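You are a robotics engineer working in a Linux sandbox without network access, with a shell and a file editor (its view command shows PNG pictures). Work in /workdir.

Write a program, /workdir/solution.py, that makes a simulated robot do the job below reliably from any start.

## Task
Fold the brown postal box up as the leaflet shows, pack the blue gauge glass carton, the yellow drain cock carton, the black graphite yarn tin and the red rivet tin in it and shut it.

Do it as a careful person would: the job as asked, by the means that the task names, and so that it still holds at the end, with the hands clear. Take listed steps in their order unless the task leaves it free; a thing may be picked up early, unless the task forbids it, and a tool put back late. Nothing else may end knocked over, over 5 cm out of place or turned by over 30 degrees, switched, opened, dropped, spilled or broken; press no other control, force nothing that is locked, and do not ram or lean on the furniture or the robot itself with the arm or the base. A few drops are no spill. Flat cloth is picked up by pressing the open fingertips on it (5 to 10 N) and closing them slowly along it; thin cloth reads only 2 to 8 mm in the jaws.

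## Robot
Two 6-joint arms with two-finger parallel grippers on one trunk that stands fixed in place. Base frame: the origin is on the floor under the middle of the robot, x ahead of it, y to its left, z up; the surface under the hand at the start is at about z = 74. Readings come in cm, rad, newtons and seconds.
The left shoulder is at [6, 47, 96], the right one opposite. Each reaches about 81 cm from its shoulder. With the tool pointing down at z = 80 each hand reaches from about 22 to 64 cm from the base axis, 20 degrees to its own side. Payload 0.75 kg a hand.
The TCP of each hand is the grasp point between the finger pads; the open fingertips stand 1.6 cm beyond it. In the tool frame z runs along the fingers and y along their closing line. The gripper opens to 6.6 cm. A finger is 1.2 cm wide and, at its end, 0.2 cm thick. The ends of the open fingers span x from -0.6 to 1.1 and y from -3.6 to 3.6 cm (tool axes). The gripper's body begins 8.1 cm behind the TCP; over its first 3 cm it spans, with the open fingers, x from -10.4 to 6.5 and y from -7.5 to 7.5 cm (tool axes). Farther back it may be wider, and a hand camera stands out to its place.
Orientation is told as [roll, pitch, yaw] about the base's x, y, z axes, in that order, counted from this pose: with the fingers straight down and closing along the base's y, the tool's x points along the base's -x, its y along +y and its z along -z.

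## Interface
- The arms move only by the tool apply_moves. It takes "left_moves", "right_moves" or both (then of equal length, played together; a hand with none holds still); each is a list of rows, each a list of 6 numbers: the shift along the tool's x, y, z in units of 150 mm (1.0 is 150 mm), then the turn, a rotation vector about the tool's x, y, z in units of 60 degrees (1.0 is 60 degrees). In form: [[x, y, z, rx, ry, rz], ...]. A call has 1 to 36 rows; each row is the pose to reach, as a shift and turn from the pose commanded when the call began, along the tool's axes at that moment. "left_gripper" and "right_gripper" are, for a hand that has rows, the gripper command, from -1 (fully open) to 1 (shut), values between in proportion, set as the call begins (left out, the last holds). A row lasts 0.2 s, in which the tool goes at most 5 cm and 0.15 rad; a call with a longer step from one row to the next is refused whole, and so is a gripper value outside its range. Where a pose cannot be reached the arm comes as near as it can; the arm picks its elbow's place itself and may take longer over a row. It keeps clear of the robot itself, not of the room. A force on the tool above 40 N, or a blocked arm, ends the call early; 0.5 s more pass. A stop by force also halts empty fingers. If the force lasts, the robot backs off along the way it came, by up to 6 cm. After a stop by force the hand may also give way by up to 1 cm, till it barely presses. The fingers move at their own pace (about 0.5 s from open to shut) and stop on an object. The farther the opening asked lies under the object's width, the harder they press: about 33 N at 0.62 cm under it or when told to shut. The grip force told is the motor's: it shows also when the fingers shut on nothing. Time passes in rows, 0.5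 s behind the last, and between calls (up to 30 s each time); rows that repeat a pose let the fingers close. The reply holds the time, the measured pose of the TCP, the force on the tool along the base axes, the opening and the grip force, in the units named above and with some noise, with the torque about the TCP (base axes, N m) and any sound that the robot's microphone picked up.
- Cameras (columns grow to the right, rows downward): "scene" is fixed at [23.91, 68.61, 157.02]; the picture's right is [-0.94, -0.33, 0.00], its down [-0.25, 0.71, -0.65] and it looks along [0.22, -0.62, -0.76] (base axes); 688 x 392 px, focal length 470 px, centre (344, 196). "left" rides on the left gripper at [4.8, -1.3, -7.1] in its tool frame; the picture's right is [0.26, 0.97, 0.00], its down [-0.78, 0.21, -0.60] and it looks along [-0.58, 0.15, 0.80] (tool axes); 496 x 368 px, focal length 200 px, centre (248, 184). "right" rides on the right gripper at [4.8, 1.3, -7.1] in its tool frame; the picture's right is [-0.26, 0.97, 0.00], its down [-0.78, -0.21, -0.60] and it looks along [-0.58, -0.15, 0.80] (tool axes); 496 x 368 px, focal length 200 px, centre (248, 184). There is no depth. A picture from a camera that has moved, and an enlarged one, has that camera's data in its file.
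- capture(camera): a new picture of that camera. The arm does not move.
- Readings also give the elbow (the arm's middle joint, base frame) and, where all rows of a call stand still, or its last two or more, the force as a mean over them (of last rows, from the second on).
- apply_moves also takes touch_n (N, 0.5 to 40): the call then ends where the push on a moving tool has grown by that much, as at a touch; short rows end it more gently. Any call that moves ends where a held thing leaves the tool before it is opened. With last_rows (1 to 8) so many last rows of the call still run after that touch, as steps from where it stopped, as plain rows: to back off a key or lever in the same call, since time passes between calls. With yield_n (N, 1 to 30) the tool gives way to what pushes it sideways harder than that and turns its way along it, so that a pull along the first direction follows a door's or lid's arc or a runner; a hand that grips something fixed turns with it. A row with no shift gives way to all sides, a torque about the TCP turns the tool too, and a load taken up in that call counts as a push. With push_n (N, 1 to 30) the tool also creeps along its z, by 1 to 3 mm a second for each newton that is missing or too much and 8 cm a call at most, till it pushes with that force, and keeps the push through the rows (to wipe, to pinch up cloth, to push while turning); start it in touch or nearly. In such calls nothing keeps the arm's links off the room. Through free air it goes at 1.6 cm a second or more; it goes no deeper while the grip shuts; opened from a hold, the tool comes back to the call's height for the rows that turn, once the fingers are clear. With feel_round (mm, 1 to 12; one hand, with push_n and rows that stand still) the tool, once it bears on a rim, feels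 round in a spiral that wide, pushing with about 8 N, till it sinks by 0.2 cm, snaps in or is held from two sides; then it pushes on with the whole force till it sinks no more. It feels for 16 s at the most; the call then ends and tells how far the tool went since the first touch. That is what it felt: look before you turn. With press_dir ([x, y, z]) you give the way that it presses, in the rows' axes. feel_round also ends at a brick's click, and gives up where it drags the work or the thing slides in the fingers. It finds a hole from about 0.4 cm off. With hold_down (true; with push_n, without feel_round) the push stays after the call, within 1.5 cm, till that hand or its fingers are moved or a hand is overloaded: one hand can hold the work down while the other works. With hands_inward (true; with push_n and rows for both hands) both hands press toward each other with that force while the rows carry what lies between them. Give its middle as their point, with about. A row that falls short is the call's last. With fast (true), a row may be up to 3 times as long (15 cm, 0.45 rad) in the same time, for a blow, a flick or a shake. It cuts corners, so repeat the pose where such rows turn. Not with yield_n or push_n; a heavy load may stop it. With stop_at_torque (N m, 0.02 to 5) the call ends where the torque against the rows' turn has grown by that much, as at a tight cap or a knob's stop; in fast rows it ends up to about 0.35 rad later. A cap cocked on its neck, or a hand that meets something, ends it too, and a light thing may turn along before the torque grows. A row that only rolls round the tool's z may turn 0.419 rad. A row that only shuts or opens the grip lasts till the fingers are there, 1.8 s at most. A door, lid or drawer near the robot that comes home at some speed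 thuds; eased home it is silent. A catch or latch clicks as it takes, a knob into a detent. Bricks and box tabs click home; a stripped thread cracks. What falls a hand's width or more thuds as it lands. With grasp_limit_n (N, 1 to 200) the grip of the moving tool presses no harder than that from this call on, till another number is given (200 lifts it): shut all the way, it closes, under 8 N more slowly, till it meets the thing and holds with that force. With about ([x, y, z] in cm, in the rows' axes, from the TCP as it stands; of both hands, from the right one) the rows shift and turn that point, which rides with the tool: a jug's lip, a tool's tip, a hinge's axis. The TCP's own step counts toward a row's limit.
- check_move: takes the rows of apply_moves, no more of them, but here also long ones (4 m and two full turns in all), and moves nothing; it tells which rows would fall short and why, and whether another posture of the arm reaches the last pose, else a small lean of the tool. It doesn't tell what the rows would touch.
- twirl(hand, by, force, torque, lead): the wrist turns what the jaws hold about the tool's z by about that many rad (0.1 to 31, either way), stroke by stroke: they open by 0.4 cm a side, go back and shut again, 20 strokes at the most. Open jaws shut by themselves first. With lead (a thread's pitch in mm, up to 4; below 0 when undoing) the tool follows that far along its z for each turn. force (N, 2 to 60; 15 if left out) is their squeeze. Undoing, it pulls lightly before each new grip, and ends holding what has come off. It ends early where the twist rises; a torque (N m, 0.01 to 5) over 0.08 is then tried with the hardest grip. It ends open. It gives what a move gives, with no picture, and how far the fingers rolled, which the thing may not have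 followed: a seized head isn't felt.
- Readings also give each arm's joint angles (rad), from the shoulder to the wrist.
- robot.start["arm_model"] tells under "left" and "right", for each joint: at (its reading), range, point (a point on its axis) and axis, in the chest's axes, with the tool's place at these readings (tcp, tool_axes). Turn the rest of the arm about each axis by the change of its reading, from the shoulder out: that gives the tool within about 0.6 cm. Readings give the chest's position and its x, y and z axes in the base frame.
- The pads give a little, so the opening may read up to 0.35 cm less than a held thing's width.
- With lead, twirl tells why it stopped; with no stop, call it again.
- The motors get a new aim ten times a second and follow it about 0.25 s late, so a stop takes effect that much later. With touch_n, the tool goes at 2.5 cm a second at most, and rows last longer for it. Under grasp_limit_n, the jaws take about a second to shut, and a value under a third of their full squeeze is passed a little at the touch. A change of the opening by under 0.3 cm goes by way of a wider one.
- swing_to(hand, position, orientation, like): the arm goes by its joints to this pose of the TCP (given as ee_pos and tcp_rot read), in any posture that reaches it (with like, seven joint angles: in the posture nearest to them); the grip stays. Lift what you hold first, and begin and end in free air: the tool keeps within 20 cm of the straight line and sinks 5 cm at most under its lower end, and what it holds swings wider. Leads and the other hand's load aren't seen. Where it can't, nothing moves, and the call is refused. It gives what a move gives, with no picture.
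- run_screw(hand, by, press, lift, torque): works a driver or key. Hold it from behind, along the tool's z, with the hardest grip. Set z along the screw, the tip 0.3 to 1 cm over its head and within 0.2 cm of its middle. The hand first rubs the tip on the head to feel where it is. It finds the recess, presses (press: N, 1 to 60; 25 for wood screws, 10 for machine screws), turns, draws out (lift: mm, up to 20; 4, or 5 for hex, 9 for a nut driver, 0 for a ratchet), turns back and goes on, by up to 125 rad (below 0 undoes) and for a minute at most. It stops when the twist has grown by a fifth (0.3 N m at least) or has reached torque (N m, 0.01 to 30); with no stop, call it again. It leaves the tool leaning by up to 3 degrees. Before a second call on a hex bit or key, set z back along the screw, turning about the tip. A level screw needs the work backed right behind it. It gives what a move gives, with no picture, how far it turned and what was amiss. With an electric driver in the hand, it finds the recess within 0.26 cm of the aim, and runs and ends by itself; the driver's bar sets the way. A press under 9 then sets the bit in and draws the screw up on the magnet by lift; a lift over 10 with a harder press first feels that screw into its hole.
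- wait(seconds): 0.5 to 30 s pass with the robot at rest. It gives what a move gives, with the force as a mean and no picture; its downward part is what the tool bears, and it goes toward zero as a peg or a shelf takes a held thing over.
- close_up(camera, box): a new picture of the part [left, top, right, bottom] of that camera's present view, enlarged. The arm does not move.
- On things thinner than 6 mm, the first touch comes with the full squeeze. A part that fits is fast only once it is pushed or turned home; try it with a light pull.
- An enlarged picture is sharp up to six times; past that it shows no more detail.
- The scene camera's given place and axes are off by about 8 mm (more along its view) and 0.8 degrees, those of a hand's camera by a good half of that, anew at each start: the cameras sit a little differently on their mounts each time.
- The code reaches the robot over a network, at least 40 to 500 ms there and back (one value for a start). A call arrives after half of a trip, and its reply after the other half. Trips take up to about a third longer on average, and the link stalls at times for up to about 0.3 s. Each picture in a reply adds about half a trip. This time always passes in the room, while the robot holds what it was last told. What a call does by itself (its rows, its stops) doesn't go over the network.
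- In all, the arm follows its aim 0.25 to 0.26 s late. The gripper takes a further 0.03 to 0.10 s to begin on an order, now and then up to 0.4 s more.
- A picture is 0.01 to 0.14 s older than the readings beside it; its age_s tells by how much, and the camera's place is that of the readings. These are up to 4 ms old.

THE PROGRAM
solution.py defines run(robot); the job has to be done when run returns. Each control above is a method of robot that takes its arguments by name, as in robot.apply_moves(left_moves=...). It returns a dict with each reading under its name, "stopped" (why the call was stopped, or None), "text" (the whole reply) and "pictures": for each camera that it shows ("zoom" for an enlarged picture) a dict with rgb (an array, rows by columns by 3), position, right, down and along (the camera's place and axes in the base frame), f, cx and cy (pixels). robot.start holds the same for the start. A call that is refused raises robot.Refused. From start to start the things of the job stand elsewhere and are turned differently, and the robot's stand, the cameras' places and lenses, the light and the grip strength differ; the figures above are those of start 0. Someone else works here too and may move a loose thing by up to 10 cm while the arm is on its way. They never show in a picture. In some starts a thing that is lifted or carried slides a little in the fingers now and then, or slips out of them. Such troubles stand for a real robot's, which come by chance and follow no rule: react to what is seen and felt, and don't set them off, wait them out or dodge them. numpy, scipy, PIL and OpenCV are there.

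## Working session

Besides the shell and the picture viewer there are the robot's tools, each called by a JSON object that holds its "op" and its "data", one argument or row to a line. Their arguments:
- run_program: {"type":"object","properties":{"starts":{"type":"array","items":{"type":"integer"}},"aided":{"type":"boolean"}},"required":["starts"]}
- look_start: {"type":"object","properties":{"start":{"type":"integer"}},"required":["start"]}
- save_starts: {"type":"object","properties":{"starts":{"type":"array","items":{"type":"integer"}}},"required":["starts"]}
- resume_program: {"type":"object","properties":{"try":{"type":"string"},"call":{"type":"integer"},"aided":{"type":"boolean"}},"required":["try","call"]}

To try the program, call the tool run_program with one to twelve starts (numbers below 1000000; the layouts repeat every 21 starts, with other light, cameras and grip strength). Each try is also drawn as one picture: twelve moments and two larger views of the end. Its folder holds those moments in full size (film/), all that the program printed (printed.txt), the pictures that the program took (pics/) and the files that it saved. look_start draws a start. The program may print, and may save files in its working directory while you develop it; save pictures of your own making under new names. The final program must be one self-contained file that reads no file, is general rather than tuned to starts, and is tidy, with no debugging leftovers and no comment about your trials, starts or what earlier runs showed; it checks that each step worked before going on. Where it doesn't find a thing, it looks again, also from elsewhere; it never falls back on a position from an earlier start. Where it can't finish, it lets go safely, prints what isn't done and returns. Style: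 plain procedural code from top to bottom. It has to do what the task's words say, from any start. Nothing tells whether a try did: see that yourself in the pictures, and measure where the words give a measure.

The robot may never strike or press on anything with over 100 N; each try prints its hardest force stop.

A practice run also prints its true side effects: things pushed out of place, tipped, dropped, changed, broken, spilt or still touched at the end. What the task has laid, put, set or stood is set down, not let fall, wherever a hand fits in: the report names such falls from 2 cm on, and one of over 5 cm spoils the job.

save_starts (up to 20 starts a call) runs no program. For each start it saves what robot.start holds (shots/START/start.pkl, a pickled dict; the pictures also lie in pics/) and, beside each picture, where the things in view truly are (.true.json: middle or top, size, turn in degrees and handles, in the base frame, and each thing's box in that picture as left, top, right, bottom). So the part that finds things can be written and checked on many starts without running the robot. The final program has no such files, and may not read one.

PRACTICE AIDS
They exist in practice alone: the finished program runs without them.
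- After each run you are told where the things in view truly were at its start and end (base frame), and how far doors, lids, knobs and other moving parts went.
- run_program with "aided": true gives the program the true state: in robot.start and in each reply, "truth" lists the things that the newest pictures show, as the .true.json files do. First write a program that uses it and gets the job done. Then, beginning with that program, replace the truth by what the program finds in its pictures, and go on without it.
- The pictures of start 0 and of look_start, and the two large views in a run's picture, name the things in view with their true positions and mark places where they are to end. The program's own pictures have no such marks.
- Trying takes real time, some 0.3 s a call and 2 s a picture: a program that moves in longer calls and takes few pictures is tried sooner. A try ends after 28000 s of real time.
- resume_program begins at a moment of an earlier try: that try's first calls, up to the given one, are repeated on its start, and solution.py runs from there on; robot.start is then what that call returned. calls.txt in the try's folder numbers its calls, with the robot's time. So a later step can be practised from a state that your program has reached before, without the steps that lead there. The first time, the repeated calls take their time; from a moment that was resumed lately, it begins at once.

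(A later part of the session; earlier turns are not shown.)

View /tmp/m.png

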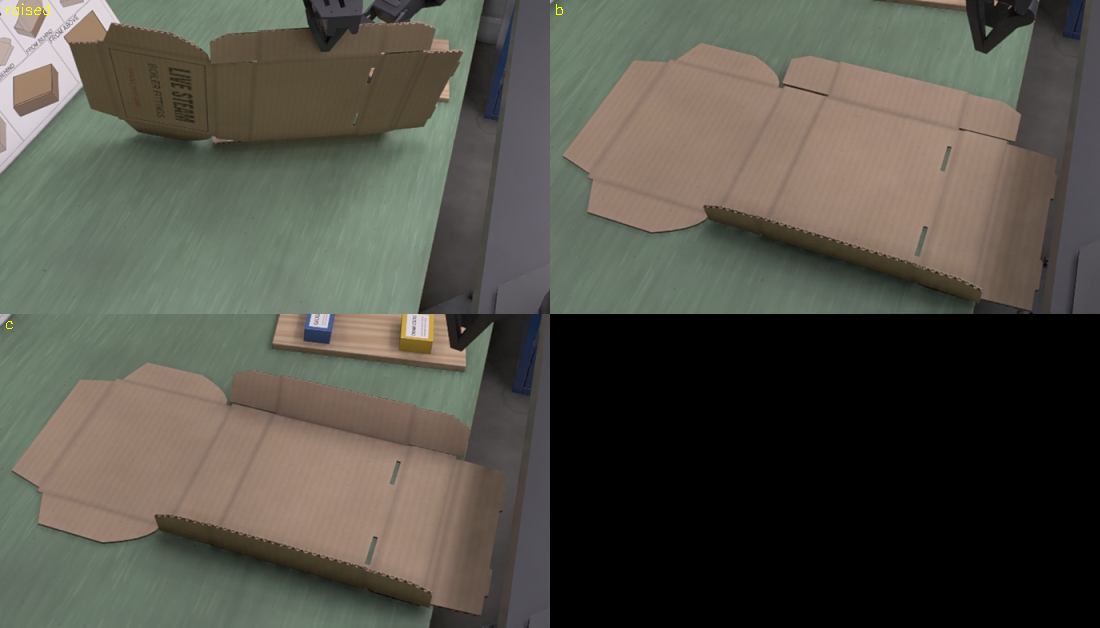

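```bash
cd /workdir/dev/v2; wc -l *; cat a_model.py b_arms.py
```

```text
  142 a_model.py
  139 b_arms.py
  228 c_vision.py
  203 d_steps.py
   12 e.py
   15 off.py
   83 y_dev.py
  822 total
import cv2
import numpy as np
from scipy.spatial.transform import Rotation

HANDS = ('left', 'right')
SHOULDER = {'left': np.array([6.0, 47.0, 96.0]), 'right': np.array([6.0, -47.0, 96.0])}
X, Y, Z = np.eye(3)
TOOL_DOWN = np.diag([-1.0, 1.0, -1.0])
BENCH = 74.0
CARD = 0.3


def mirrored(points):
    return [(u, -v) for u, v in points]


def both_halves(points):
    return points + mirrored(points)[::-1]


# The blank, flat, in cm: u runs from the front wall to the lid and v to the left.
# name: (parent, point on the crease, way from the crease to the free edge, outline)
SIDE = [(-7.4, 10.16), (-7.4, 14.95), (7.35, 14.95), (7.35, 10.16)]
FRONT_EAR = [(-7.33, 14.79), (-11.35, 14.79), (-13.3, 13.85), (-13.3, 10.47), (-7.33, 10.47)]
BACK_EAR = [(7.33, 14.74), (10.85, 14.74), (12.85, 13.72), (12.85, 10.45), (7.33, 10.45)]
WING = [(13.1, 9.72), (13.25, 10.43), (13.75, 11.23), (14.65, 12.05), (16.0, 12.88), (17.5, 13.61),
        (24.5, 13.61), (26.0, 9.72)]
INNER_WALL = [(-13.14, 9.9), (-17.8, 9.64), (-17.8, 7.35), (-18.3, 7.1), (-18.3, 4.25), (-17.8, 4.0)]
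PANELS = {
    'base': (None, (0, 0), (1, 0), both_halves([(-7.66, 10.16), (7.66, 10.16)])),
    'left side': ('base', (0, 10.16), (0, 1), SIDE),
    'right side': ('base', (0, -10.16), (0, -1), mirrored(SIDE)),
    'left front ear': ('left side', (-7.33, 12.6), (-1, 0), FRONT_EAR),
    'right front ear': ('right side', (-7.33, -12.6), (-1, 0), mirrored(FRONT_EAR)),
    'left back ear': ('left side', (7.33, 12.6), (1, 0), BACK_EAR),
    'right back ear': ('right side', (7.33, -12.6), (1, 0), mirrored(BACK_EAR)),
    'front wall': ('base', (-7.66, 0), (-1, 0), both_halves([(-7.66, 10.25), (-12.47, 10.3)])),
    'wall top': ('front wall', (-12.47, 0), (-1, 0), both_halves([(-12.47, 9.9), (-13.14, 9.9)])),
    'inner wall': ('wall top', (-13.14, 0), (-1, 0), both_halves(INNER_WALL)),
    'back wall': ('base', (7.66, 0), (1, 0), both_halves([(7.66, 10.14), (12.47, 10.12)])),
    'lid': ('back wall', (12.47, 0), (1, 0), both_halves([(12.47, 9.72), (26.72, 9.72)])),
    'left lid wing': ('lid', (20.5, 9.72), (0, 1), WING),
    'right lid wing': ('lid', (20.5, -9.72), (0, -1), mirrored(WING)),
    'tuck flap': ('lid', (26.72, 0), (1, 0), both_halves([(26.72, 9.15), (30.63, 7.97)])),
}

# How far off the readings may be: a camera's shift (cm) and turn (rad), an arm's shift and joint offsets.
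HAND_SPREAD = np.array([0.4, 0.4, 0.6] + [0.008] * 3 + [0.6] * 3 + [0.008, 0.012, 0.001, 0.012, 0.05, 0.05, 0.05])
ERROR_SPREAD = {'left': HAND_SPREAD, 'right': HAND_SPREAD, 'scene': np.array([0.8, 0.8, 1.3] + [0.014] * 3)}

state = {}


# ---------------------------------------------------------------- geometry

def unit(v):
    v = np.asarray(v, float)
    return v / np.linalg.norm(v)


def rotation(vector):
    return cv2.Rodrigues(np.asarray(vector, float))[0]


def turn(axis, degrees):
    return rotation(unit(axis) * np.radians(degrees))


def rotation_vector(R):
    return Rotation.from_matrix(R).as_rotvec()


def sin(degrees):
    return np.sin(np.radians(degrees))


def cos(degrees):
    return np.cos(np.radians(degrees))


def axes(z, x):
    """Tool axes with the fingers along z and the hand camera on the side of x."""
    z = unit(z)
    x = unit(x - z * (x @ z))
    return np.column_stack([x, np.cross(z, x), z])


def tip_pose(tip, R, y=0.0):
    """The TCP pose that puts a fingertip (y cm off the middle) at tip."""
    return np.asarray(tip, float) - R @ np.array([0.25, y, 1.6]), R


def swung(pose, point, axis, degrees):
    Q = turn(axis, degrees)
    return point + Q @ (pose[0] - point), Q @ pose[1]


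def shifted(pose, shift):
    return pose[0] + shift, pose[1]


def steps(start, end, size):
    return np.linspace(start, end, int(np.ceil(abs(end - start) / size)) + 1)[1:]


def box_axes(box):
    """Middle of the box's floor on the bench, and the ways to its back and to its left."""
    return (np.array([box['x'], box['y'], BENCH]), np.array([cos(box['yaw']), sin(box['yaw']), 0]),
            np.array([-sin(box['yaw']), cos(box['yaw']), 0]))


def box_point(box, u, v, w=0.0):
    origin, U, V = box_axes(box)
    return origin + u * U + v * V + w * Z


def moved(box, shift, yaw=0.0):
    return {**box, 'x': box['x'] + shift[0], 'y': box['y'] + shift[1], 'yaw': box['yaw'] + yaw}


def panel_frames(box):
    """For each panel (R, t): the point (u, v, 0) of the flat blank lies at R (u, v, 0) + t."""
    frames = {}
    for name, (parent, point, way, _) in PANELS.items():
        if parent is None:
            frames[name] = turn(Z, box['yaw']), box_point(box, 0, 0, CARD / 2)
        else:
            R, t = frames[parent]
            point = np.array([*point, 0.0])
            Q = rotation(np.radians(box[name]) * np.array([way[1], -way[0], 0]))
            frames[name] = R @ Q, t + R @ (point - Q @ point)
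    return frames


def crease(box, name):
    """A flap's crease: its middle, the way to the free edge when unfolded, the parent's inner normal
    and the axis about which the flap folds."""
    parent, point, way, _ = PANELS[name]
    R, t = panel_frames(box)[parent]
    out, normal = R @ np.array([*way, 0.0]), R[:, 2]
    return R @ np.array([*point, 0.0]) + t, out, normal, np.cross(out, normal)



# ---------------------------------------------------------------- the arms
# Poses are (position, axes) as they truly are. The readings are off by the errors in state['errors'],
# which calibrate() measures: for each camera its shift and turn, and for a hand also its arm's shift
# and the offsets of its joints.

def chain(hand, angles):
    """The TCP's pose at these joint angles, and each joint's place and axis."""
    model = state['arms'][hand]
    R, t, points, ways = np.eye(3), state['chest'], [], []
    for point, axis, at, angle in zip(model['point'], model['axis'], model['at'], angles):
        points.append(R @ point + t)
        ways.append(R @ axis)
        Q = rotation(axis * (angle - at))
        R, t = R @ Q, t + R @ (point - Q @ point)
    return R @ model['tcp'] + t, R @ model['tool_axes'].T, np.array(points), np.array(ways)


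def arm_error(hand, angles, errors):
    """(Q, t): what is read at p lies truly at Q p + t."""
    p0, R0 = chain(hand, angles)[:2]
    p1, R1 = chain(hand, angles + errors[9:])[:2]
    Q = R1 @ R0.T
    return Q, p1 + errors[6:9] - Q @ p0


def joints_for(hand, pose, angles=None):
    """The joint readings that come nearest to a pose, starting from angles, and whether they reach it."""
    errors, (low, high) = state['errors'][hand], state['arms'][hand]['range'].T
    if angles is None:
        way = pose[0] - SHOULDER[hand]
        waist = np.arctan2(way[1], way[0]) * state['arms'][hand]['axis'][0, 2]
        angles = np.array([waist, 0.4, 0, 1.7, 0, 1.2, waist])
    for _ in range(50):
        p, R, points, ways = chain(hand, angles + errors[9:])
        miss = np.r_[(pose[0] - p - errors[6:9]) / 20, rotation_vector(pose[1] @ R.T)]
        if np.linalg.norm(miss) < 2e-3:
            return angles, True
        J = np.hstack([np.cross(ways, p - points) / 20, ways]).T
        change = J.T @ np.linalg.solve(J @ J.T + 1e-3 * np.eye(6), miss)
        angles = np.clip(angles + change * min(1, 0.3 / np.abs(change).max()), low * 0.98, high * 0.98)
    return angles, False


def as_read(hand, pose, angles):
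    Q, t = arm_error(hand, angles, state['errors'][hand])
    return Q.T @ (pose[0] - t), Q.T @ pose[1]


def joints(hand):
    return np.array(state['reading'][hand + '_joint angles'])


def measured(hand):
    reading = state['reading']
    Q, t = arm_error(hand, joints(hand), state['errors'][hand])
    R = Rotation.from_euler('xyz', reading[hand + '_tcp_rot']).as_matrix() @ TOOL_DOWN
    return Q @ reading[hand + '_ee_pos'] + t, Q @ R


def fingertip(hand, y=0.0):
    p, R = measured(hand)
    return p + R @ [0.25, y, 1.6]


def opening(hand):
    return state['reading'][hand + '_gripper_width']


def note(reply):
    state['reading'] = reply
    dev_note(reply)  #DEV
    return reply['stopped']


def move(hand, poses, step=3.5, width=None, hold=0, angle=0.125, **options):
    """Take a hand through the poses in straight lines. Returns why it was stopped, or None."""
    path = [state[hand]]
    for p1, R1 in [poses] if isinstance(poses, tuple) else poses:
        p0, R0 = path[-1]
        w = rotation_vector(R0.T @ R1)
        n = max(1, int(np.ceil(max(np.linalg.norm(p1 - p0) / step, np.linalg.norm(w) / angle) - 1e-6)))
        path += [(p0 + (p1 - p0) * i / n, R0 @ rotation(w * i / n)) for i in range(1, n + 1)]
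    path += path[-1:] * hold
    commands, angles = [], joints(hand)
    for pose in path:
        angles, reached = joints_for(hand, pose, angles)
        commands.append(as_read(hand, pose, angles))
        dev_row(hand, pose, angles, reached)  #DEV
    if width is not None:
        options[hand + '_gripper'] = float(np.clip(1 - width / 3.3, -1, 1))
    for first in range(0, len(path) - 1, 36):
        (p0, R0), part = commands[first], commands[first + 1:first + 37]
        options[hand + '_moves'] = [np.r_[R0.T @ (p - p0) / 15, rotation_vector(R0.T @ R) * 3 / np.pi].tolist()
                                    for p, R in part]
        stopped = note(state['robot'].apply_moves(**options))
        state[hand] = measured(hand) if stopped else path[first + len(part)]
        dev_moved(hand, path[first + len(part)], options)  #DEV
        if stopped:
            return stopped
    return None


def swing(hand, pose, like=None):
    """Go by the joints to a pose in free air."""
    angles = joints_for(hand, pose, like)[0]
    p, R = as_read(hand, pose, angles)
    orientation = Rotation.from_matrix(R @ TOOL_DOWN).as_euler('xyz')
    note(state['robot'].swing_to(hand=hand, position=p.tolist(), orientation=orientation.tolist(), like=angles.tolist()))
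    state[hand] = pose
    dev_moved(hand, pose, {})  #DEV


def grip(hand, width, rows=4):
    move(hand, state[hand], width=width, hold=rows - 1)


def push(hand, way, force, rows, path=None, **options):
    """Creep along way till the hand pushes with that force, and keep that up along the path."""
    way = as_read(hand, state[hand], joints(hand))[1].T @ way
    return move(hand, path or state[hand], hold=rows, push_n=force, press_dir=way.tolist(), **options)


def settle(hand, pose, tolerance=0.15):
    """The soft joints come to rest off their command: aim off by as much."""
    for _ in range(2):
        error = pose[0] - measured(hand)[0]
        if np.linalg.norm(error) > tolerance:
            move(hand, shifted(state[hand], np.clip(error, -1.2, 1.2)), hold=1)


def lean_for(hand, tip, way, least=0.0, reach=56.5):
    """The least lean of the fingers toward way, in degrees, with which the wrist is within reach."""
    for lean in np.arange(least, 66, 2.0):
        wrist = tip - 21.6 * (sin(lean) * way - cos(lean) * Z)
        if np.linalg.norm(wrist - SHOULDER[hand]) < reach:
            break
    return lean
```

```bash
cd /workdir/dev/v2; cat c_vision.py
```

```text
# ---------------------------------------------------------------- seeing

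def view_of(camera, picture):
    """A picture with its maps of what looks like card and what like the bench."""
    red, green, blue = cv2.split(np.asarray(picture['rgb'], np.float32))
    warm = (red - green) / (red + green + 30)
    yellow = (green - blue) / (green + blue + 30)
    view = {'camera': camera, 'f': picture['f'], 'centre': np.array([picture['cx'], picture['cy']]),
            'read': (np.array(picture['position']), np.column_stack([picture[k] for k in ('right', 'down', 'along')])),
            'angles': joints(camera) if camera in HANDS else None, 'rgb': picture['rgb'], 'red': red,
            'card': ramp(warm, 0.02, 0.07) * ramp(warm, 0.27, 0.22) * ramp(red, 35, 55) * ramp(yellow, 0, 0.03),
            'bench': ramp(warm, -0.02, -0.07)}
    return placed(view, state['errors'][camera])


def ramp(values, zero, one):
    return np.clip((values - zero) / (one - zero), 0, 1)


def placed(view, errors):
    """The view with its camera where these errors put it."""
    eye, C = view['read']
    eye, C = eye + C @ errors[:3], C @ rotation(errors[3:6])
    if len(errors) > 6:
        Q, t = arm_error(view['camera'], view['angles'], errors)
        eye, C = Q @ eye + t, Q @ C
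    return {**view, 'eye': eye, 'axes': C}


def look(camera):
    reply = state['robot'].capture(camera=camera)
    dev_look(camera, reply)  #DEV
    return view_of(camera, reply['pictures'][camera])


def project(view, points):
    seen = (points - view['eye']) @ view['axes']
    return view['centre'] + view['f'] * seen[..., :2] / np.maximum(seen[..., 2:], 1.0)


def sample(image, pixels):
    pixels = np.clip(pixels - 0.5, -5, 3000).astype(np.float32)
    values = cv2.remap(image, pixels[..., 0], pixels[..., 1], cv2.INTER_LINEAR)
    return values.reshape(pixels.shape[:-1])


def edge_samples():
    """Points along the panels' outlines: the panel's number, the point and the way out of the panel;
    and a map of the flat blank that holds the panels' numbers."""
    samples, chart = [], np.full((700, 1100), -1, np.int16)
    for number, (_, _, _, corners) in enumerate(PANELS.values()):
        corners = np.array(corners, np.float32)
        cv2.fillPoly(chart, [np.round(corners * 20 + (400, 350)).astype(np.int32)], number)
        sense = np.sign(cv2.contourArea(corners, True))
        for a, b in zip(corners, np.roll(corners, -1, axis=0)):
            length = np.linalg.norm(b - a)
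            way = (b - a) / length
            samples += [[number, *(a + way * d), 0, sense * way[1], -sense * way[0], 0]
                        for d in np.arange(0.4, length - 0.35, 0.8)]
    samples = np.array(samples)
    return samples[:, 0].astype(int), samples[:, 1:4], samples[:, 4:], chart


EDGE_PANEL, EDGE_POINT, EDGE_WAY, CHART = edge_samples()


def first_hit(frames, eye, points):
    """How far along the ray from the eye to each point (1 is the point) the box is met first."""
    nearest = np.full(len(points), np.inf)
    for number, (R, t) in enumerate(frames.values()):
        start, ways = (eye - t) @ R, (points - eye) @ R
        share = -start[2] / (ways[:, 2] + 1e-9)
        cell = np.clip((start[:2] + share[:, None] * ways[:, :2]) * 20 + (400.5, 350.5), 0, (1099, 699)).astype(int)
        hit = (CHART[cell[:, 1], cell[:, 0]] == number) & (share > 0)
        nearest[hit] = np.minimum(nearest[hit], share[hit])
    return nearest


def edges_of(box, eye):
    """The edge samples on the panels' faces toward the eye, their ways out, and the faces' normals."""
    frames = panel_frames(box)
    R, t = (np.array(part)[EDGE_PANEL] for part in zip(*frames.values()))
    points = np.einsum('nij,nj->ni', R, EDGE_POINT) + t
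    normals = R[:, :, 2] * np.sign(np.sum((eye - points) * R[:, :, 2], axis=1))[:, None]
    return points + normals * CARD / 2, np.einsum('nij,nj->ni', R, EDGE_WAY), normals, frames


def silhouette(box, view):
    """The edge samples that have card on one side and none on the other: their numbers, pixels,
    ways out in the picture, and the width of the dark cut edge there."""
    points, ways, normals, frames = edges_of(box, view['eye'])
    along = np.cross(normals, ways)
    sight = points - view['eye']
    out = np.cross(along, sight)
    out *= (np.sign(np.sum(out * ways, axis=1)) / np.linalg.norm(out, axis=1))[:, None]
    keep = sight @ view['axes'][:, 2] > 4
    keep &= np.sum(out * ways, axis=1) > 0.25
    for distance in (0.35, 0.8):
        keep &= np.isinf(first_hit(frames, view['eye'], points + distance * out))
    pixels = project(view, points)
    tangent = project(view, points + 0.1 * along) - pixels
    across = tangent[:, ::-1] * (1, -1) / (np.linalg.norm(tangent, axis=1, keepdims=True) + 1e-9)
    across *= np.sign(np.sum(across * (project(view, points + 0.1 * out) - pixels), axis=1))[:, None]
    cut = np.maximum(0, np.sum(across * (project(view, points - CARD * normals) - pixels), axis=1))
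    return np.flatnonzero(keep), pixels[keep], across[keep], cut[keep]


def match_edges(box, view, reach):
    """Search across the box's outline for the step from card to bench: sample numbers, pixels, ways across."""
    numbers, pixels, across, cut = silhouette(box, view)
    if len(numbers) == 0:
        return numbers, pixels, across
    offsets, way = np.arange(-reach, reach + 0.1, 0.5), across[:, None]
    lines = pixels[:, None] + offsets[:, None] * way
    drop = sample(view['red'], lines - way) - sample(view['red'], lines + way)
    score = sample(view['card'], lines - 2 * way) * sample(view['bench'], lines + (2.5 + cut[:, None, None]) * way)
    score *= np.maximum(drop, 0) * (1 - 0.3 * (offsets / reach) ** 2)
    near = np.abs(offsets - offsets[score.argmax(axis=1), None]) <= 1.5
    weights = np.maximum(drop, 1e-3) ** 4 * near
    found = score.max(axis=1) > 6
    pixels = pixels + (weights @ offsets / weights.sum(axis=1))[:, None] * across
    return numbers[found], pixels[found], across[found]


def edge_misses(box, view, matches):
    numbers, pixels, across = matches
    return np.sum((project(view, edges_of(box, view['eye'])[0][numbers]) - pixels) * across, axis=1)


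def fit(misses, start, spread, scale=1.0, prior=None, rounds=4):
    """Robust least squares: misses (pixels) to zero, the unknowns near prior by about their spread."""
    x, prior = np.array(start, float), start if prior is None else prior
    for _ in range(rounds):
        r = misses(x)
        J = np.column_stack([(misses(x + change) - r) * 1e3 for change in np.diag(spread) * 1e-3])
        weights = 1 / (1 + (r / scale) ** 2) / scale ** 2 / 2
        x -= spread * np.linalg.solve(J.T @ (J * weights[:, None]) + np.eye(len(x)),
                                      J.T @ (weights * r) + (x - prior) / spread)
    return x


def with_values(box, names, values):
    return {**box, **dict(zip(names, map(float, values)))}


def search_place(box, views, distance, degrees):
    """The place within this distance and turn at which the box's outline fits the views best."""
    shifts = np.arange(-distance, distance + 0.01, 0.75)
    shifts = np.stack(np.meshgrid(shifts, shifts, [0.0]), axis=-1).reshape(-1, 1, 3)
    best = (-1, box)
    for yaw in box['yaw'] + np.arange(-degrees, degrees + 0.01, 2.5):
        turned, score = {**box, 'yaw': yaw}, np.zeros(len(shifts))
        for view in views:
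            numbers = silhouette(turned, view)[0][::2]
            if len(numbers):
                points, ways = (part[numbers] for part in edges_of(turned, view['eye'])[:2])
                score += np.sum(sample(view['card'], project(view, points - 0.7 * ways + shifts))
                                * sample(view['bench'], project(view, points + 0.9 * ways + shifts)), axis=1)
        if score.max() > best[0]:
            best = score.max(), moved(turned, shifts[score.argmax(), 0])
    return best[1]


def refine(box, views, flaps=(), reaches=(1.5, 0.7, 0.4)):
    """Fit the box's place, and the angles of these flaps, to the edges in the views.
    Returns the box and the number of edge points that agree."""
    names = ['x', 'y', 'yaw', *flaps]
    first, spread = np.array([box[name] for name in names]), np.array([2.0, 2.0, 5.0] + [12.0] * len(flaps))
    for reach in reaches:
        pixels = [max(3, reach * view['f'] / np.linalg.norm(box_point(box, 0, 0) - view['eye'])) for view in views]
        matches = [match_edges(box, view, size) for view, size in zip(views, pixels)]

        def misses(values):
            guess = with_values(box, names, values)
            return np.concatenate([edge_misses(guess, view, match) for view, match in zip(views, matches)])

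        values = fit(misses, [box[name] for name in names], spread, 2.5 * reach, first, rounds=3)
        box = with_values(box, names, values)
    return box, int(np.sum(np.abs(misses(values)) < 1.5))


def align_view(box, view):
    """Match a picture of an uncalibrated camera to the flat blank."""
    shifts = np.arange(-50, 51, 2.5)
    shifts = np.stack(np.meshgrid(shifts, shifts), axis=-1).reshape(-1, 1, 2)
    best = (-1, np.zeros(6))
    for roll in np.radians([-7, -3.5, 0, 3.5, 7]):
        _, pixels, across, _ = silhouette(box, placed(view, np.array([0, 0, 0, 0, 0, roll])))
        score = np.sum(sample(view['card'], pixels - 3 * across + shifts)
                       * sample(view['bench'], pixels + 4 * across + shifts), axis=1)
        if score.max() > best[0]:
            right, down = shifts[score.argmax(), 0] / view['f'] / 1.2
            best = score.max(), np.array([0, 0, 0, down, -right, roll])
    errors = best[1]
    for reach in (14, 8, 4, 3):
        matches = match_edges(box, placed(view, errors), reach)
        errors = fit(lambda x: edge_misses(box, placed(view, x), matches), errors,
                     np.array([1.5, 1.5, 1.5, 0.06, 0.06, 0.06]), reach / 4, np.zeros(6))
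    return matches


def fit_errors(box, views):
    """Find the errors of cameras and arms, and the flat blank's place, from these views of it.
    Returns the box and, for each view, how many edge points agree."""
    cameras = sorted({view['camera'] for view in views})
    ends = np.cumsum([3] + [len(ERROR_SPREAD[camera]) for camera in cameras])
    spread = np.concatenate([[3, 3, 4]] + [ERROR_SPREAD[camera] for camera in cameras])
    spread[:3] *= DEV.get('anchor', 1)  #DEV

    def unpack(x):
        errors = dict(zip(cameras, np.split(x, ends)[1:]))
        return with_values(box, ('x', 'y', 'yaw'), x), errors, [placed(view, errors[view['camera']]) for view in views]

    def misses(x):
        guess, _, seen = unpack(x)
        return [edge_misses(guess, view, match) for view, match in zip(seen, matches)]

    matches = [align_view(box, view) for view in views]
    x = first = np.r_[box['x'], box['y'], box['yaw'], np.zeros(ends[-1] - 3)]
    for scale in (12, 3, 1):
        x = fit(lambda x: np.concatenate(misses(x)), x, spread, scale, first, rounds=2)
        if scale < 12:
            guess, errors, seen = unpack(x)
            matches = [match_edges(guess, view, 4) for view in seen]
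    state['errors'].update(errors)
    return guess, [int(np.sum(np.abs(part) < 1.2)) for part in misses(x)]
```

```bash
cd /workdir/dev/v2; cat d_steps.py y_dev.py e.py; cat ../mk2.sh ../last.sh ../mont.py off.py
```

```text
# ---------------------------------------------------------------- steps

class Failed(Exception):
    """A step that could not be done."""


def begin(robot):
    start = robot.start
    state.update(robot=robot, chest=np.array(start['chest position'], float),
                 arms={hand: {key: np.array(value, float) for key, value in start['arm_model'][hand].items()}
                       for hand in HANDS},
                 errors={camera: np.zeros(len(spread)) for camera, spread in ERROR_SPREAD.items()})
    note(start)
    state.update({hand: measured(hand) for hand in HANDS})


def park(hand):
    side = 1 if hand == 'left' else -1
    swing(hand, (np.array([30.0, 56.0, 102.0]) if hand == 'left' else np.array([32.0, -30.0, 98.0]), TOOL_DOWN))


def level(azimuth):
    return np.array([cos(azimuth), sin(azimuth), 0.0])


def leaning(way, lean):
    return sin(lean) * way - cos(lean) * Z


def camera_on(target, R, distance):
    """The pose of a hand with these axes whose camera sees the target just beyond the fingertips."""
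    return target - distance * R @ unit([-0.35, 0, 1]) - R @ [4.8, 0, -7.1], R


def view_from(hand, target, azimuth, lean, camera, distance):
    """Look at the target with the fingers leaning toward azimuth, or as near to that as the arm reaches."""
    toward = unit((target - SHOULDER[hand]) * [1, 1, 0])
    for share in np.arange(0, 1.01, 0.1):
        fingers = (1 - share) * leaning(level(azimuth), lean) + share * leaning(toward, 50)
        pose = camera_on(target, axes(fingers, level(camera)), distance)
        if joints_for(hand, shifted(pose, 2 * toward))[1] and pose[0][2] > BENCH + 12:
            swing(hand, pose)
            note(state['robot'].wait(seconds=0.5))
            return [look(hand)]
    return []


def find_blank():
    flat = {'x': 40.0, 'y': 22.0, 'yaw': 0.0, **{name: 0.0 for name in list(PANELS)[1:]}}
    park('left')
    park('right')
    views = [look('scene')]
    return refine(search_place(flat, views, 18, 60), views)


def calibrate(box):
    """Look at the flat blank from many sides, to learn how far the readings of arms and cameras are off."""
    middle = box_point(box, 4, 0)
    views = [look('scene')]
    for azimuth, lean, camera, distance in ((-90, 48, 180, 32), (0, 35, 180, 32), (0, 35, 90, 32), (-90, 15, 90, 32),
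                                            (90, 30, 180, 30), (180, 15, 180, 34), (-90, 30, -110, 32), (0, 0, 180, 38)):
        views += view_from('left', middle, azimuth, lean, camera, distance)
    park('left')
    for azimuth, lean, camera, distance in ((90, 50, -90, 36), (90, 45, 180, 34), (60, 20, 180, 36), (90, 25, -20, 36),
                                            (120, 25, -90, 36), (20, 40, -130, 34)):
        views += view_from('right', box_point(box, 2, -6), azimuth, lean, camera, distance)
    park('right')
    views.append(look('scene'))
    return fit_errors(box, views)


def hold_down(box, u, v, force=16):
    """The right hand presses the card onto the bench at (u, v), and goes on pressing."""
    tip = box_point(box, u, v, CARD)
    way = unit((tip - SHOULDER['right']) * [1, 1, 0])
    pose = tip_pose(tip, axes(leaning(way, lean_for('right', tip, way, least=25)), -way))
    swing('right', shifted(pose, 10 * Z))
    move('right', shifted(pose, 2 * Z), step=2, width=0, hold=1)
    move('right', shifted(state['right'], (pose[0] - measured('right')[0]) - 0.6 * way), step=1.0, hold=1)
    status(f"down {fingertip('right') - tip}", ['right'])  #DEV
    push('right', -Z, force, 7, hold_down=True)
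    status(f"hold {fingertip('right') - tip}", ['right'])  #DEV


def let_go(hand='right', rise=16.0):
    """Lift a pressing hand off; its command lies some way under the surface."""
    move(hand, shifted(state[hand], rise * Z), step=2.5)
    state[hand] = measured(hand)


def slide_blank(box, shift):
    """Press a fingertip on the floor of the box and slide it over the bench."""
    pose = tip_pose(box_point(box, 0, 0, CARD), TOOL_DOWN)
    swing('left', shifted(pose, 9 * Z))
    move('left', shifted(pose, 0.2 * Z), step=1.5, width=0, hold=1)
    push('left', -Z, 4, 5)
    push('left', -Z, 4, 1, [shifted(state['left'], (shift + unit(shift)) * k / 8) for k in range(1, 9)])
    let_go('left', 9)
    return moved(box, shift)


def prise_up(box, u):
    """With the right side held down, a fingertip pushes against the blank's left edge, lifts it by friction
    and bends the left side, so that its edge stays off the bench. Returns whether the finger kept its hold."""
    _, U, V = box_axes(box)
    R = axes(leaning(-V, 61), -U)
    start = tip_pose(box_point(box, u, 15.8, 0.3), R, 3.3)
    swing('left', shifted(start, 8 * Z))
    move('left', shifted(start, 0.5 * Z), step=1.5, hold=1, width=6.6)
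    move('left', shifted(start, -0.9 * Z), step=0.1, touch_n=3)
    gap = (fingertip('left', 3.3) - box_point(box, u, 14.3)) @ V
    move('left', shifted(state['left'], 0.1 * Z - gap * V), step=0.3)
    push('left', -V, 7, 3)
    edge = fingertip('left', 3.3)
    status(f"poke v={(edge - box_point(box, 0, 0)) @ V:.2f} z={edge[2] - BENCH:.2f}", ['left'])  #DEV
    hinge, last = edge - 25.1 * V, 0
    state['left'] = measured('left')[0], R
    for angle, size, force, rows in ((8, 1.3, 6, 0), (28, 3.5, 6, 0), (32, 1.5, 10, 2)):
        path = [swung(state['left'], hinge, U, a - last) for a in steps(last, angle, size)]
        push('left', -cos((angle + last) / 2) * V - sin((angle + last) / 2) * Z, force, rows, path)
        reach, last = np.linalg.norm(fingertip('left', 3.3) - hinge), angle
        status(f'{angle} reach {reach:.1f}', ['left'])  #DEV
        if reach < 24.0:
            break
    path = [shifted(swung(state['left'], hinge, U, -a * last / 32), a / 6 * V) for a in (5, 10, 15, 20)]
    move('left', path + [shifted(path[-1], 5 * V + 3 * Z)], step=2)
    status('released', ['left'])  #DEV
    return last == 32


def pinch_pose(box, name, angle, lift, camera, depth=1.9, along=0.0):
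    """The hand's pose with the flap between the jaws at this angle, the fingertips depth cm from its crease
    and the crease lift cm above its place."""
    point, out, normal, axis = crease(box, name)
    way = cos(angle) * out + sin(angle) * normal
    side = axis if axis @ camera > 0 else -axis
    return tip_pose(point + lift * Z + depth * way - along * side, axes(-way, side))


def holds_card():
    return 0.1 < opening('left') < 0.6


def fold_left_side(box, goal):
    _, U, V = box_axes(box)

    def raised(tilt, angle, lift=0.0):
        return pinch_pose(moved(box, 20.3 * (cos(tilt) - 1) * V), 'left side', angle, 20.3 * sin(tilt) + lift, -U)

    R = axes(leaning(-V, 61), -U)
    path = [tip_pose(box_point(box, 0, v, w), R, 3.3) for v, w in ((16.3, 0.85), (13.6, 0.85), (12.6, 1.6), (11.9, 2.4))]
    swing('left', shifted(path[0], 7 * Z))
    move('left', path[0], step=1.5, hold=1, width=6.6)
    move('left', path[1:], step=0.6, hold=1)
    status('around', ['left'])  #DEV
    move('left', raised(11, 29, 0.3), step=0.5, hold=3, width=0)
    status('pinched', ['left'])  #DEV
    if not holds_card():
        raise Failed('the left side is not in the jaws')
    path = [raised(tilt, tilt + 10, 0.7) for tilt in (25, 35, 45, 55, 65, 72)] + [raised(tilt, 80) for tilt in (55, 40, 25)]
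    move('left', path[:6], step=2, hold=1)
    status('raised', HANDS)  #DEV
    shot('raised', 22)  #DEV
    move('left', path[6:], step=2.5)
    let_go()
    park('right')
    move('left', pinch_pose(box, 'left side', 80, 0.8, -U), step=1)
    half = {**goal, 'yaw': box['yaw'] * 0.7}
    move('left', [pinch_pose(b, 'left side', 80, 0.8, -box_axes(b)[1]) for b in (half, goal)], step=1.5, angle=0.07)
    status('reposed', ['left'])  #DEV
    over_fold(goal, 'left side', -box_axes(goal)[1], 80, 140)
    release()


def over_fold(box, name, camera, start, end, rest=80):
    move('left', [pinch_pose(box, name, a, 0.5, camera) for a in steps(start, end, 7)], hold=3)
    status(f'{name} {end}', ['left'])  #DEV
    move('left', [pinch_pose(box, name, a, 0.5, camera) for a in steps(end, rest, 7)], hold=1)


def release(width=3.5, back=8.0):
    grip('left', width, 3)
    move('left', shifted(state['left'], -back * state['left'][1][:, 2]), step=2)
    status('released', ['left'])  #DEV


def fold_right_side(box, goal):
    _, U, V = box_axes(box)
    angle = max(40, box['right side'])
    grasp = pinch_pose(box, 'right side', angle, 0.5, -U)
    swing('left', shifted(grasp, -2.5 * V + 9 * Z))
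    away = -4.5 * grasp[1][:, 2]
    move('left', [shifted(grasp, away), grasp], step=1.2, hold=1, width=4.0)
    status('around', ['left'])  #DEV
    grip('left', 0)
    status('pinched', ['left'])  #DEV
    if not holds_card():
        raise Failed('the right side is not in the jaws')
    over_fold(box, 'right side', -U, angle, 140)
    move('left', pinch_pose(goal, 'right side', 80, 0.6, -box_axes(goal)[1]), step=1.5, angle=0.07, hold=1)
    release()


import pickle, os, time
np.set_printoptions(precision=2,suppress=True,linewidth=200)
LOG=open('log.txt','w'); STATES={}; TR={}; DEV={'calls':0,'pics':0}
def log(*a):
    print(*a,file=LOG); LOG.flush()
def short(k): return ''.join(w[0] for w in k.split()) if k!='lid' else k
def dev_note(r):
    DEV['calls']+=1
    seen=[]
    for o in r.get('truth',[]) or []:
        k=o['name'].replace('brown postal box ',''); TR[k]=o; seen.append(k)
    DEV['seen']=seen
def dev_row(hand,pose,angles,reached):
    if not reached: DEV['unreached']=pose[0]
def dev_moved(hand,goal,options):
    r=state['reading']
    if 'unreached' in DEV: log('  !! IK',hand,DEV.pop('unreached'),joints(hand))
    if r['stopped'] and 'touch_n' not in options: log('  !! STOP',hand,f"#{DEV['calls']-1}",r['stopped'][:100])
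    p,R=measured(hand); e=np.linalg.norm(p-goal[0]); a=np.degrees(np.linalg.norm(rotation_vector(R.T@goal[1])))
    if not r['stopped'] and 'push_n' not in options and (e>2.2 or a>5): log(f'  !! short {hand} {p-goal[0]} {a:.0f}deg goal {goal[0]} #{DEV["calls"]-1}')
    if any(w in r['text'].lower() for w in('sound','click','thud')): log('  sound t=',r['clock'],[l for l in r['text'].split('\n') if any(w in l.lower() for w in('sound','click','thud'))])
    keep()
def keep():
    STATES[state['reading']['clock']]=pickle.dumps(({k:v for k,v in state.items() if k not in('robot','reading')},TR,DEV))
def save_states(): pickle.dump(STATES,open('states.pkl','wb'))
def dev_resume(robot,folder):
    st=pickle.load(open(folder+'/states.pkl','rb')); k=min(st,key=lambda c:abs(c-robot.start['clock']))
    a,b,c=pickle.loads(st[k]); state.update(a); TR.update(b); DEV.update(c); STATES.update({c:v for c,v in st.items() if c<=k}); log('resumed',k,robot.start['clock'])
def angles(box=None):
    if box: return f"{box['x']:.1f} {box['y']:.1f} {box['yaw']:.1f} "+' '.join(f"{short(k)}={box[k]:.0f}" for k in PANELS if abs(box.get(k,0))>1.4)
    return ' '.join(f"{short(k)}={TR[k]['now']:.0f}" for k in PANELS if k in DEV['seen'] and 'now' in TR[k] and abs(TR[k]['now'])>1.4)
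def status(tag='',hands=()):
    r=state['reading']; b=TR.get('brown postal box',{})
    s=f"[{tag}] #{DEV['calls']-1} t={r['clock']}"
    if b: s+=f" box={b.get('centre')} {b.get('yaw',-90)+90:.0f}{' tilt=%d'%b['tilt'] if b['tilt'] else ''} {angles()}"
    for h in hands:
        p,R=measured(h); pc,Rc=state[h]
        s+=f" | {h[0]} off={(p-pc).round(1)} F={np.array(r.get(h+'_mean force',r[h+'_contact_force'])).round(0)} w={r[h+'_gripper_width']}"
    log(s)
def dev_look(camera,reply,name=None):
    dev_note(reply); DEV['pics']+=1
    pic=reply['pictures'].get(camera) or reply['pictures']['zoom']
    pickle.dump({'pic':pic,'cam':camera,'state':{k:v for k,v in state.items() if k not in('robot','reading')},'reading':{k:v for k,v in state['reading'].items() if k not in('pictures','truth')},'truth':TR,'seen':DEV['seen']},open(f"{name or 'v%02d'%DEV['pics']}.pkl",'wb'))
    if name: cv2.imwrite(name+'.png',pic['rgb'][...,::-1])
def snap(cam,box=None,name=None):
    rb=state['robot']
    dev_look(cam,rb.close_up(camera=cam,box=[int(b) for b in box]) if box is not None else rb.capture(camera=cam),name)
def scene_zoom(P,half,name=None):
    d=DEV['scenecam']
    u,v=project(d,P); k=half*d['f']/((np.asarray(P)-d['eye'])@d['axes'][:,2])
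    return snap('scene',[max(0,u-k*1.75),max(0,v-k),min(688,u+k*1.75),min(392,v+k)],name)
def true_box():
    b=TR['brown postal box']; box={'x':b['centre'][0],'y':b['centre'][1],'yaw':b['yaw']+90}
    for k in PANELS:
        if k!='base': box[k]=TR[k]['now'] if k in TR else 0.0
    if 'front wall' in DEV['seen'] and not b['tilt']:
        a=TR['front wall']['axis']; y=np.degrees(np.arctan2(-a[0],a[1]))
        if abs(y-box['yaw'])<1.2: box['yaw']=(y+box['yaw'])/2
    return box
def shot(name,half=16,u=3,v=0):
    scene_zoom(box_point(true_box(),u,v,4),half,name)
def true_look(lid=False):
    if lid:
        R,t=panel_frames(true_box())['lid']; scene_zoom(R@[22,0,0]+t,9)
    return true_box()
def run(robot):
    if robot.start['clock']>0:
        state['robot']=robot; state['reading']=robot.start; dev_resume(robot,RESUME); dev_note(robot.start); DEV['calls']-=1
    else:
        begin(robot); DEV['scenecam']={k:v for k,v in view_of('scene',robot.start['pictures']['scene']).items() if k in('eye','axes','f','centre')}
    try: body()
    finally: save_states()
def find(box,flaps=(),u=2,lid=False):
    views=view_from('left',box_point(box,u,0),0,10,180,34)
    tb=true_look(lid)
    try:
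        b,n=refine(search_place(box,views,4,10),views,flaps)
        log('   seen',angles(b),n,'| true',angles(tb))
    except Exception as e: log('vision',repr(e))
    state['box']=tb; keep()
    return tb
RESUME='/workdir/runs/033_start10'
def body():
    for k in range(3):
        box=true_look()
        if prise_up(box,-3): break
    goal={**box,'x':36,'y':33,'yaw':0}
    fold_left_side(box,goal)
    box=find({**goal,'left side':77,'right side':36},('left side','right side'),lid=True); shot('b')
    goal={**box,'x':35,'y':24,'yaw':0}
    fold_right_side(box,goal)
    box=find({**goal,'left side':77,'right side':77},('left side','right side'),lid=True)
    shot('c'); status('end')
#!/bin/sh
cd /workdir/dev/v2; cat a_model.py b_arms.py c_vision.py d_steps.py y_dev.py ${1:-e.py} > /workdir/solution.py; python3 -m py_compile /workdir/solution.py
#!/bin/sh
cd /workdir; for d in $(ls -d runs/* | tail -${1:-1}); do echo "== $d"; cat $d/log.txt; done
import sys,cv2,os,numpy as np
# usage: mont.py dir cols scale names...
d=sys.argv[1]; cols=int(sys.argv[2]); sc=float(sys.argv[3]); ims=[]
for n in sys.argv[4:]:
    if not os.path.exists(f"{d}/{n}.png"): continue
    im=cv2.imread(f"{d}/{n}.png")
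    if im is None: continue
    im=(255*(im/255.)**0.75).astype('uint8')
    im=cv2.resize(im,None,fx=sc,fy=sc,interpolation=cv2.INTER_AREA)
    cv2.putText(im,n,(4,14),0,0.5,(0,255,255),1); ims.append(im)
H=max(i.shape[0] for i in ims); W=max(i.shape[1] for i in ims)
ims=[cv2.copyMakeBorder(i,0,H-i.shape[0],0,W-i.shape[1],0) for i in ims]
while len(ims)%cols: ims.append(ims[0]*0)
cv2.imwrite('/tmp/m.png',np.vstack([np.hstack(ims[i:i+cols]) for i in range(0,len(ims),cols)]))
# offline access to the program
import os,sys,pickle,json,glob,time
os.chdir('/tmp')
for _f in ('a_model','b_arms','c_vision','d_steps','y_dev'): exec(compile(open(f'/workdir/dev/v2/{_f}.py').read(),_f,'exec'))
class FakeRobot:
    def __init__(s,start): s.start=start
def load_start(n):
    d=pickle.load(open(f'/workdir/shots/{n}/start.pkl','rb')); begin(FakeRobot(d))
    for f in glob.glob(f'/workdir/shots/{n}/pics/*.true.json'):
        for o in json.load(open(f))['things']: TR[o['name'].replace('brown postal box ','')]=o
    return d
def load_view(path):
    d=pickle.load(open(path,'rb')); state.update(d['state']); state['reading']=d['reading']; TR.clear(); TR.update(d['truth']); DEV['seen']=d['seen']
    return view_of(d['cam'],d['pic'])
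FLAT={'x': 40.0, 'y': 22.0, 'yaw': 0.0, **{name: 0.0 for name in list(PANELS)[1:]}}
```

```bash
cd /workdir; ls; ls start0 start0/pics; ls runs | tail -12; ls runs/034_start10 | head -40; cat runs/034_start10/log.txt; ls dev
```

```text
__pycache__
dev
pics
runs
shots
solution.py
start0
start0:
pics

start0/pics:
000_left.json
000_left.png
000_right.json
000_right.png
000_scene.json
000_scene.png
025_start10
026_start10
027_start1
027_start10
028_start10
028_start6
029_start10
030_start10
031_start10
032_start10
033_start10
034_start10
b.pkl
b.png
c.pkl
c.png
calls.txt
film
film.png
log.txt
pics
printed.txt
raised.pkl
raised.png
solution.py
states.pkl
v20.pkl
v21.pkl
v23.pkl
v24.pkl
resumed 91.8 91.8
[poke v=14.77 z=0.44] #69 t=101.7 box=[39.0, 28.4, 74.2] 26  | l off=[ 0.   0.5 -0.1] F=[-6. 10. -5.] w=6.61
[8 reach 25.0] #70 t=103.8 box=[39.2, 28.3, 75.4] 26 tilt=7 ls=3 rs=7 bw=2 | l off=[ 0.2 -0.  -0.1] F=[  1.   9. -10.] w=6.61
[28 reach 24.8] #71 t=105.8 box=[39.4, 27.4, 78.3] 26 tilt=24 ls=10 rs=24 bw=6 | l off=[-0.1 -0.  -0.9] F=[-5.  8. -4.] w=6.61
[32 reach 24.6] #72 t=107.6 box=[39.5, 27.3, 78.7] 26 tilt=26 ls=19 rs=26 bw=7 | l off=[ 0.  -0.1 -1. ] F=[-8. 11. -1.] w=6.61
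[released] #73 t=110.6 box=[39.1, 28.2, 74.4] 26 tilt=2 ls=7 rs=2 | l off=[ 0.1 -1.4 -0.4] F=[-1. -2. -8.] w=6.61
[around] #76 t=116.7 box=[39.1, 28.2, 75.0] 26 tilt=5 ls=8 rs=5 | l off=[-0.2 -0.1 -0.5] F=[  3.   4. -11.] w=6.61
[pinched] #77 t=118.7 box=[38.9, 28.3, 76.1] 26 tilt=11 ls=16 rs=11 bw=3 | l off=[-0.2 -0.7 -0.5] F=[ 8. -9. -4.] w=0.19
[raised] #78 t=123.0 box=[42.0, 22.3, 85.7] 26 tilt=69 ls=14 rs=42 bw=11 | l off=[-0.4  0.4  0.5] F=[-17.  10.  13.] w=0.18 | r off=[ 2.1  0.3 -0.9] F=[ 2.  1. 20.] w=0.01
  !! short right [-0.3  -0.67 -8.35] 3deg goal [41.95 13.65 92.85] #81
[reposed] #84 t=135.4 box=[36.1, 33.2, 74.7] 1 tilt=3 ls=76 rs=20 | l off=[-0.4  0.1 -0.3] F=[-8. -1.  2.] w=0.19
[left side 140] #85 t=138.6 box=[36.1, 32.7, 74.4] 0 tilt=2 ls=137 rs=20 lfe=-3 lbe=-3 | l off=[-0.3  0.1 -0.2] F=[-6.  4.  5.] w=0.19
[released] #88 t=145.3 box=[35.9, 33.0, 74.1] -1 ls=72 rs=20 | l off=[-0.5 -0.1 -1.1] F=[-0. -1. -8.] w=3.48
   seen 35.6 33.0 -0.8 ls=70 rs=32 78 | true 35.9 33.0 -0.8 ls=72 rs=20
[around] #95 t=154.7 box=[35.9, 33.0, 74.1] -1 ls=72 rs=20 | l off=[-0.4 -0.9  0.2] F=[  8. -18.   9.] w=3.93
[pinched] #96 t=156.4 box=[36.1, 34.2, 74.1] -1 ls=72 rs=30 | l off=[-0.3 -0.  -0. ] F=[ 3. -7.  8.] w=0.3
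[right side 140] #97 t=160.8 box=[37.1, 32.6, 74.1] -2 ls=72 rs=139 rfe=-5 rbe=-5 | l off=[0.7 0.2 0.4] F=[ 3.  4. 14.] w=0.18
  !! short left [-0.22  0.74 -2.08] 3deg goal [35.25 11.84 86.08] #101
[released] #101 t=168.9 box=[36.5, 26.1, 74.1] -1 ls=72 rs=72 | l off=[-0.2  0.7 -2.1] F=[ 2. -1. -6.] w=3.47
   seen 36.6 26.1 -0.9 ls=70 rs=70 78 | true 36.5 26.1 -0.8 ls=72 rs=72
[end] #106 t=172.0 box=[36.5, 26.1, 74.1] -1 ls=72 rs=72
cal
e1.py
e2.py
e3.py
last.sh
lib0.py
mk.sh
mk1.sh
mk2.sh
mont.py
rect.py
v1
v2
```

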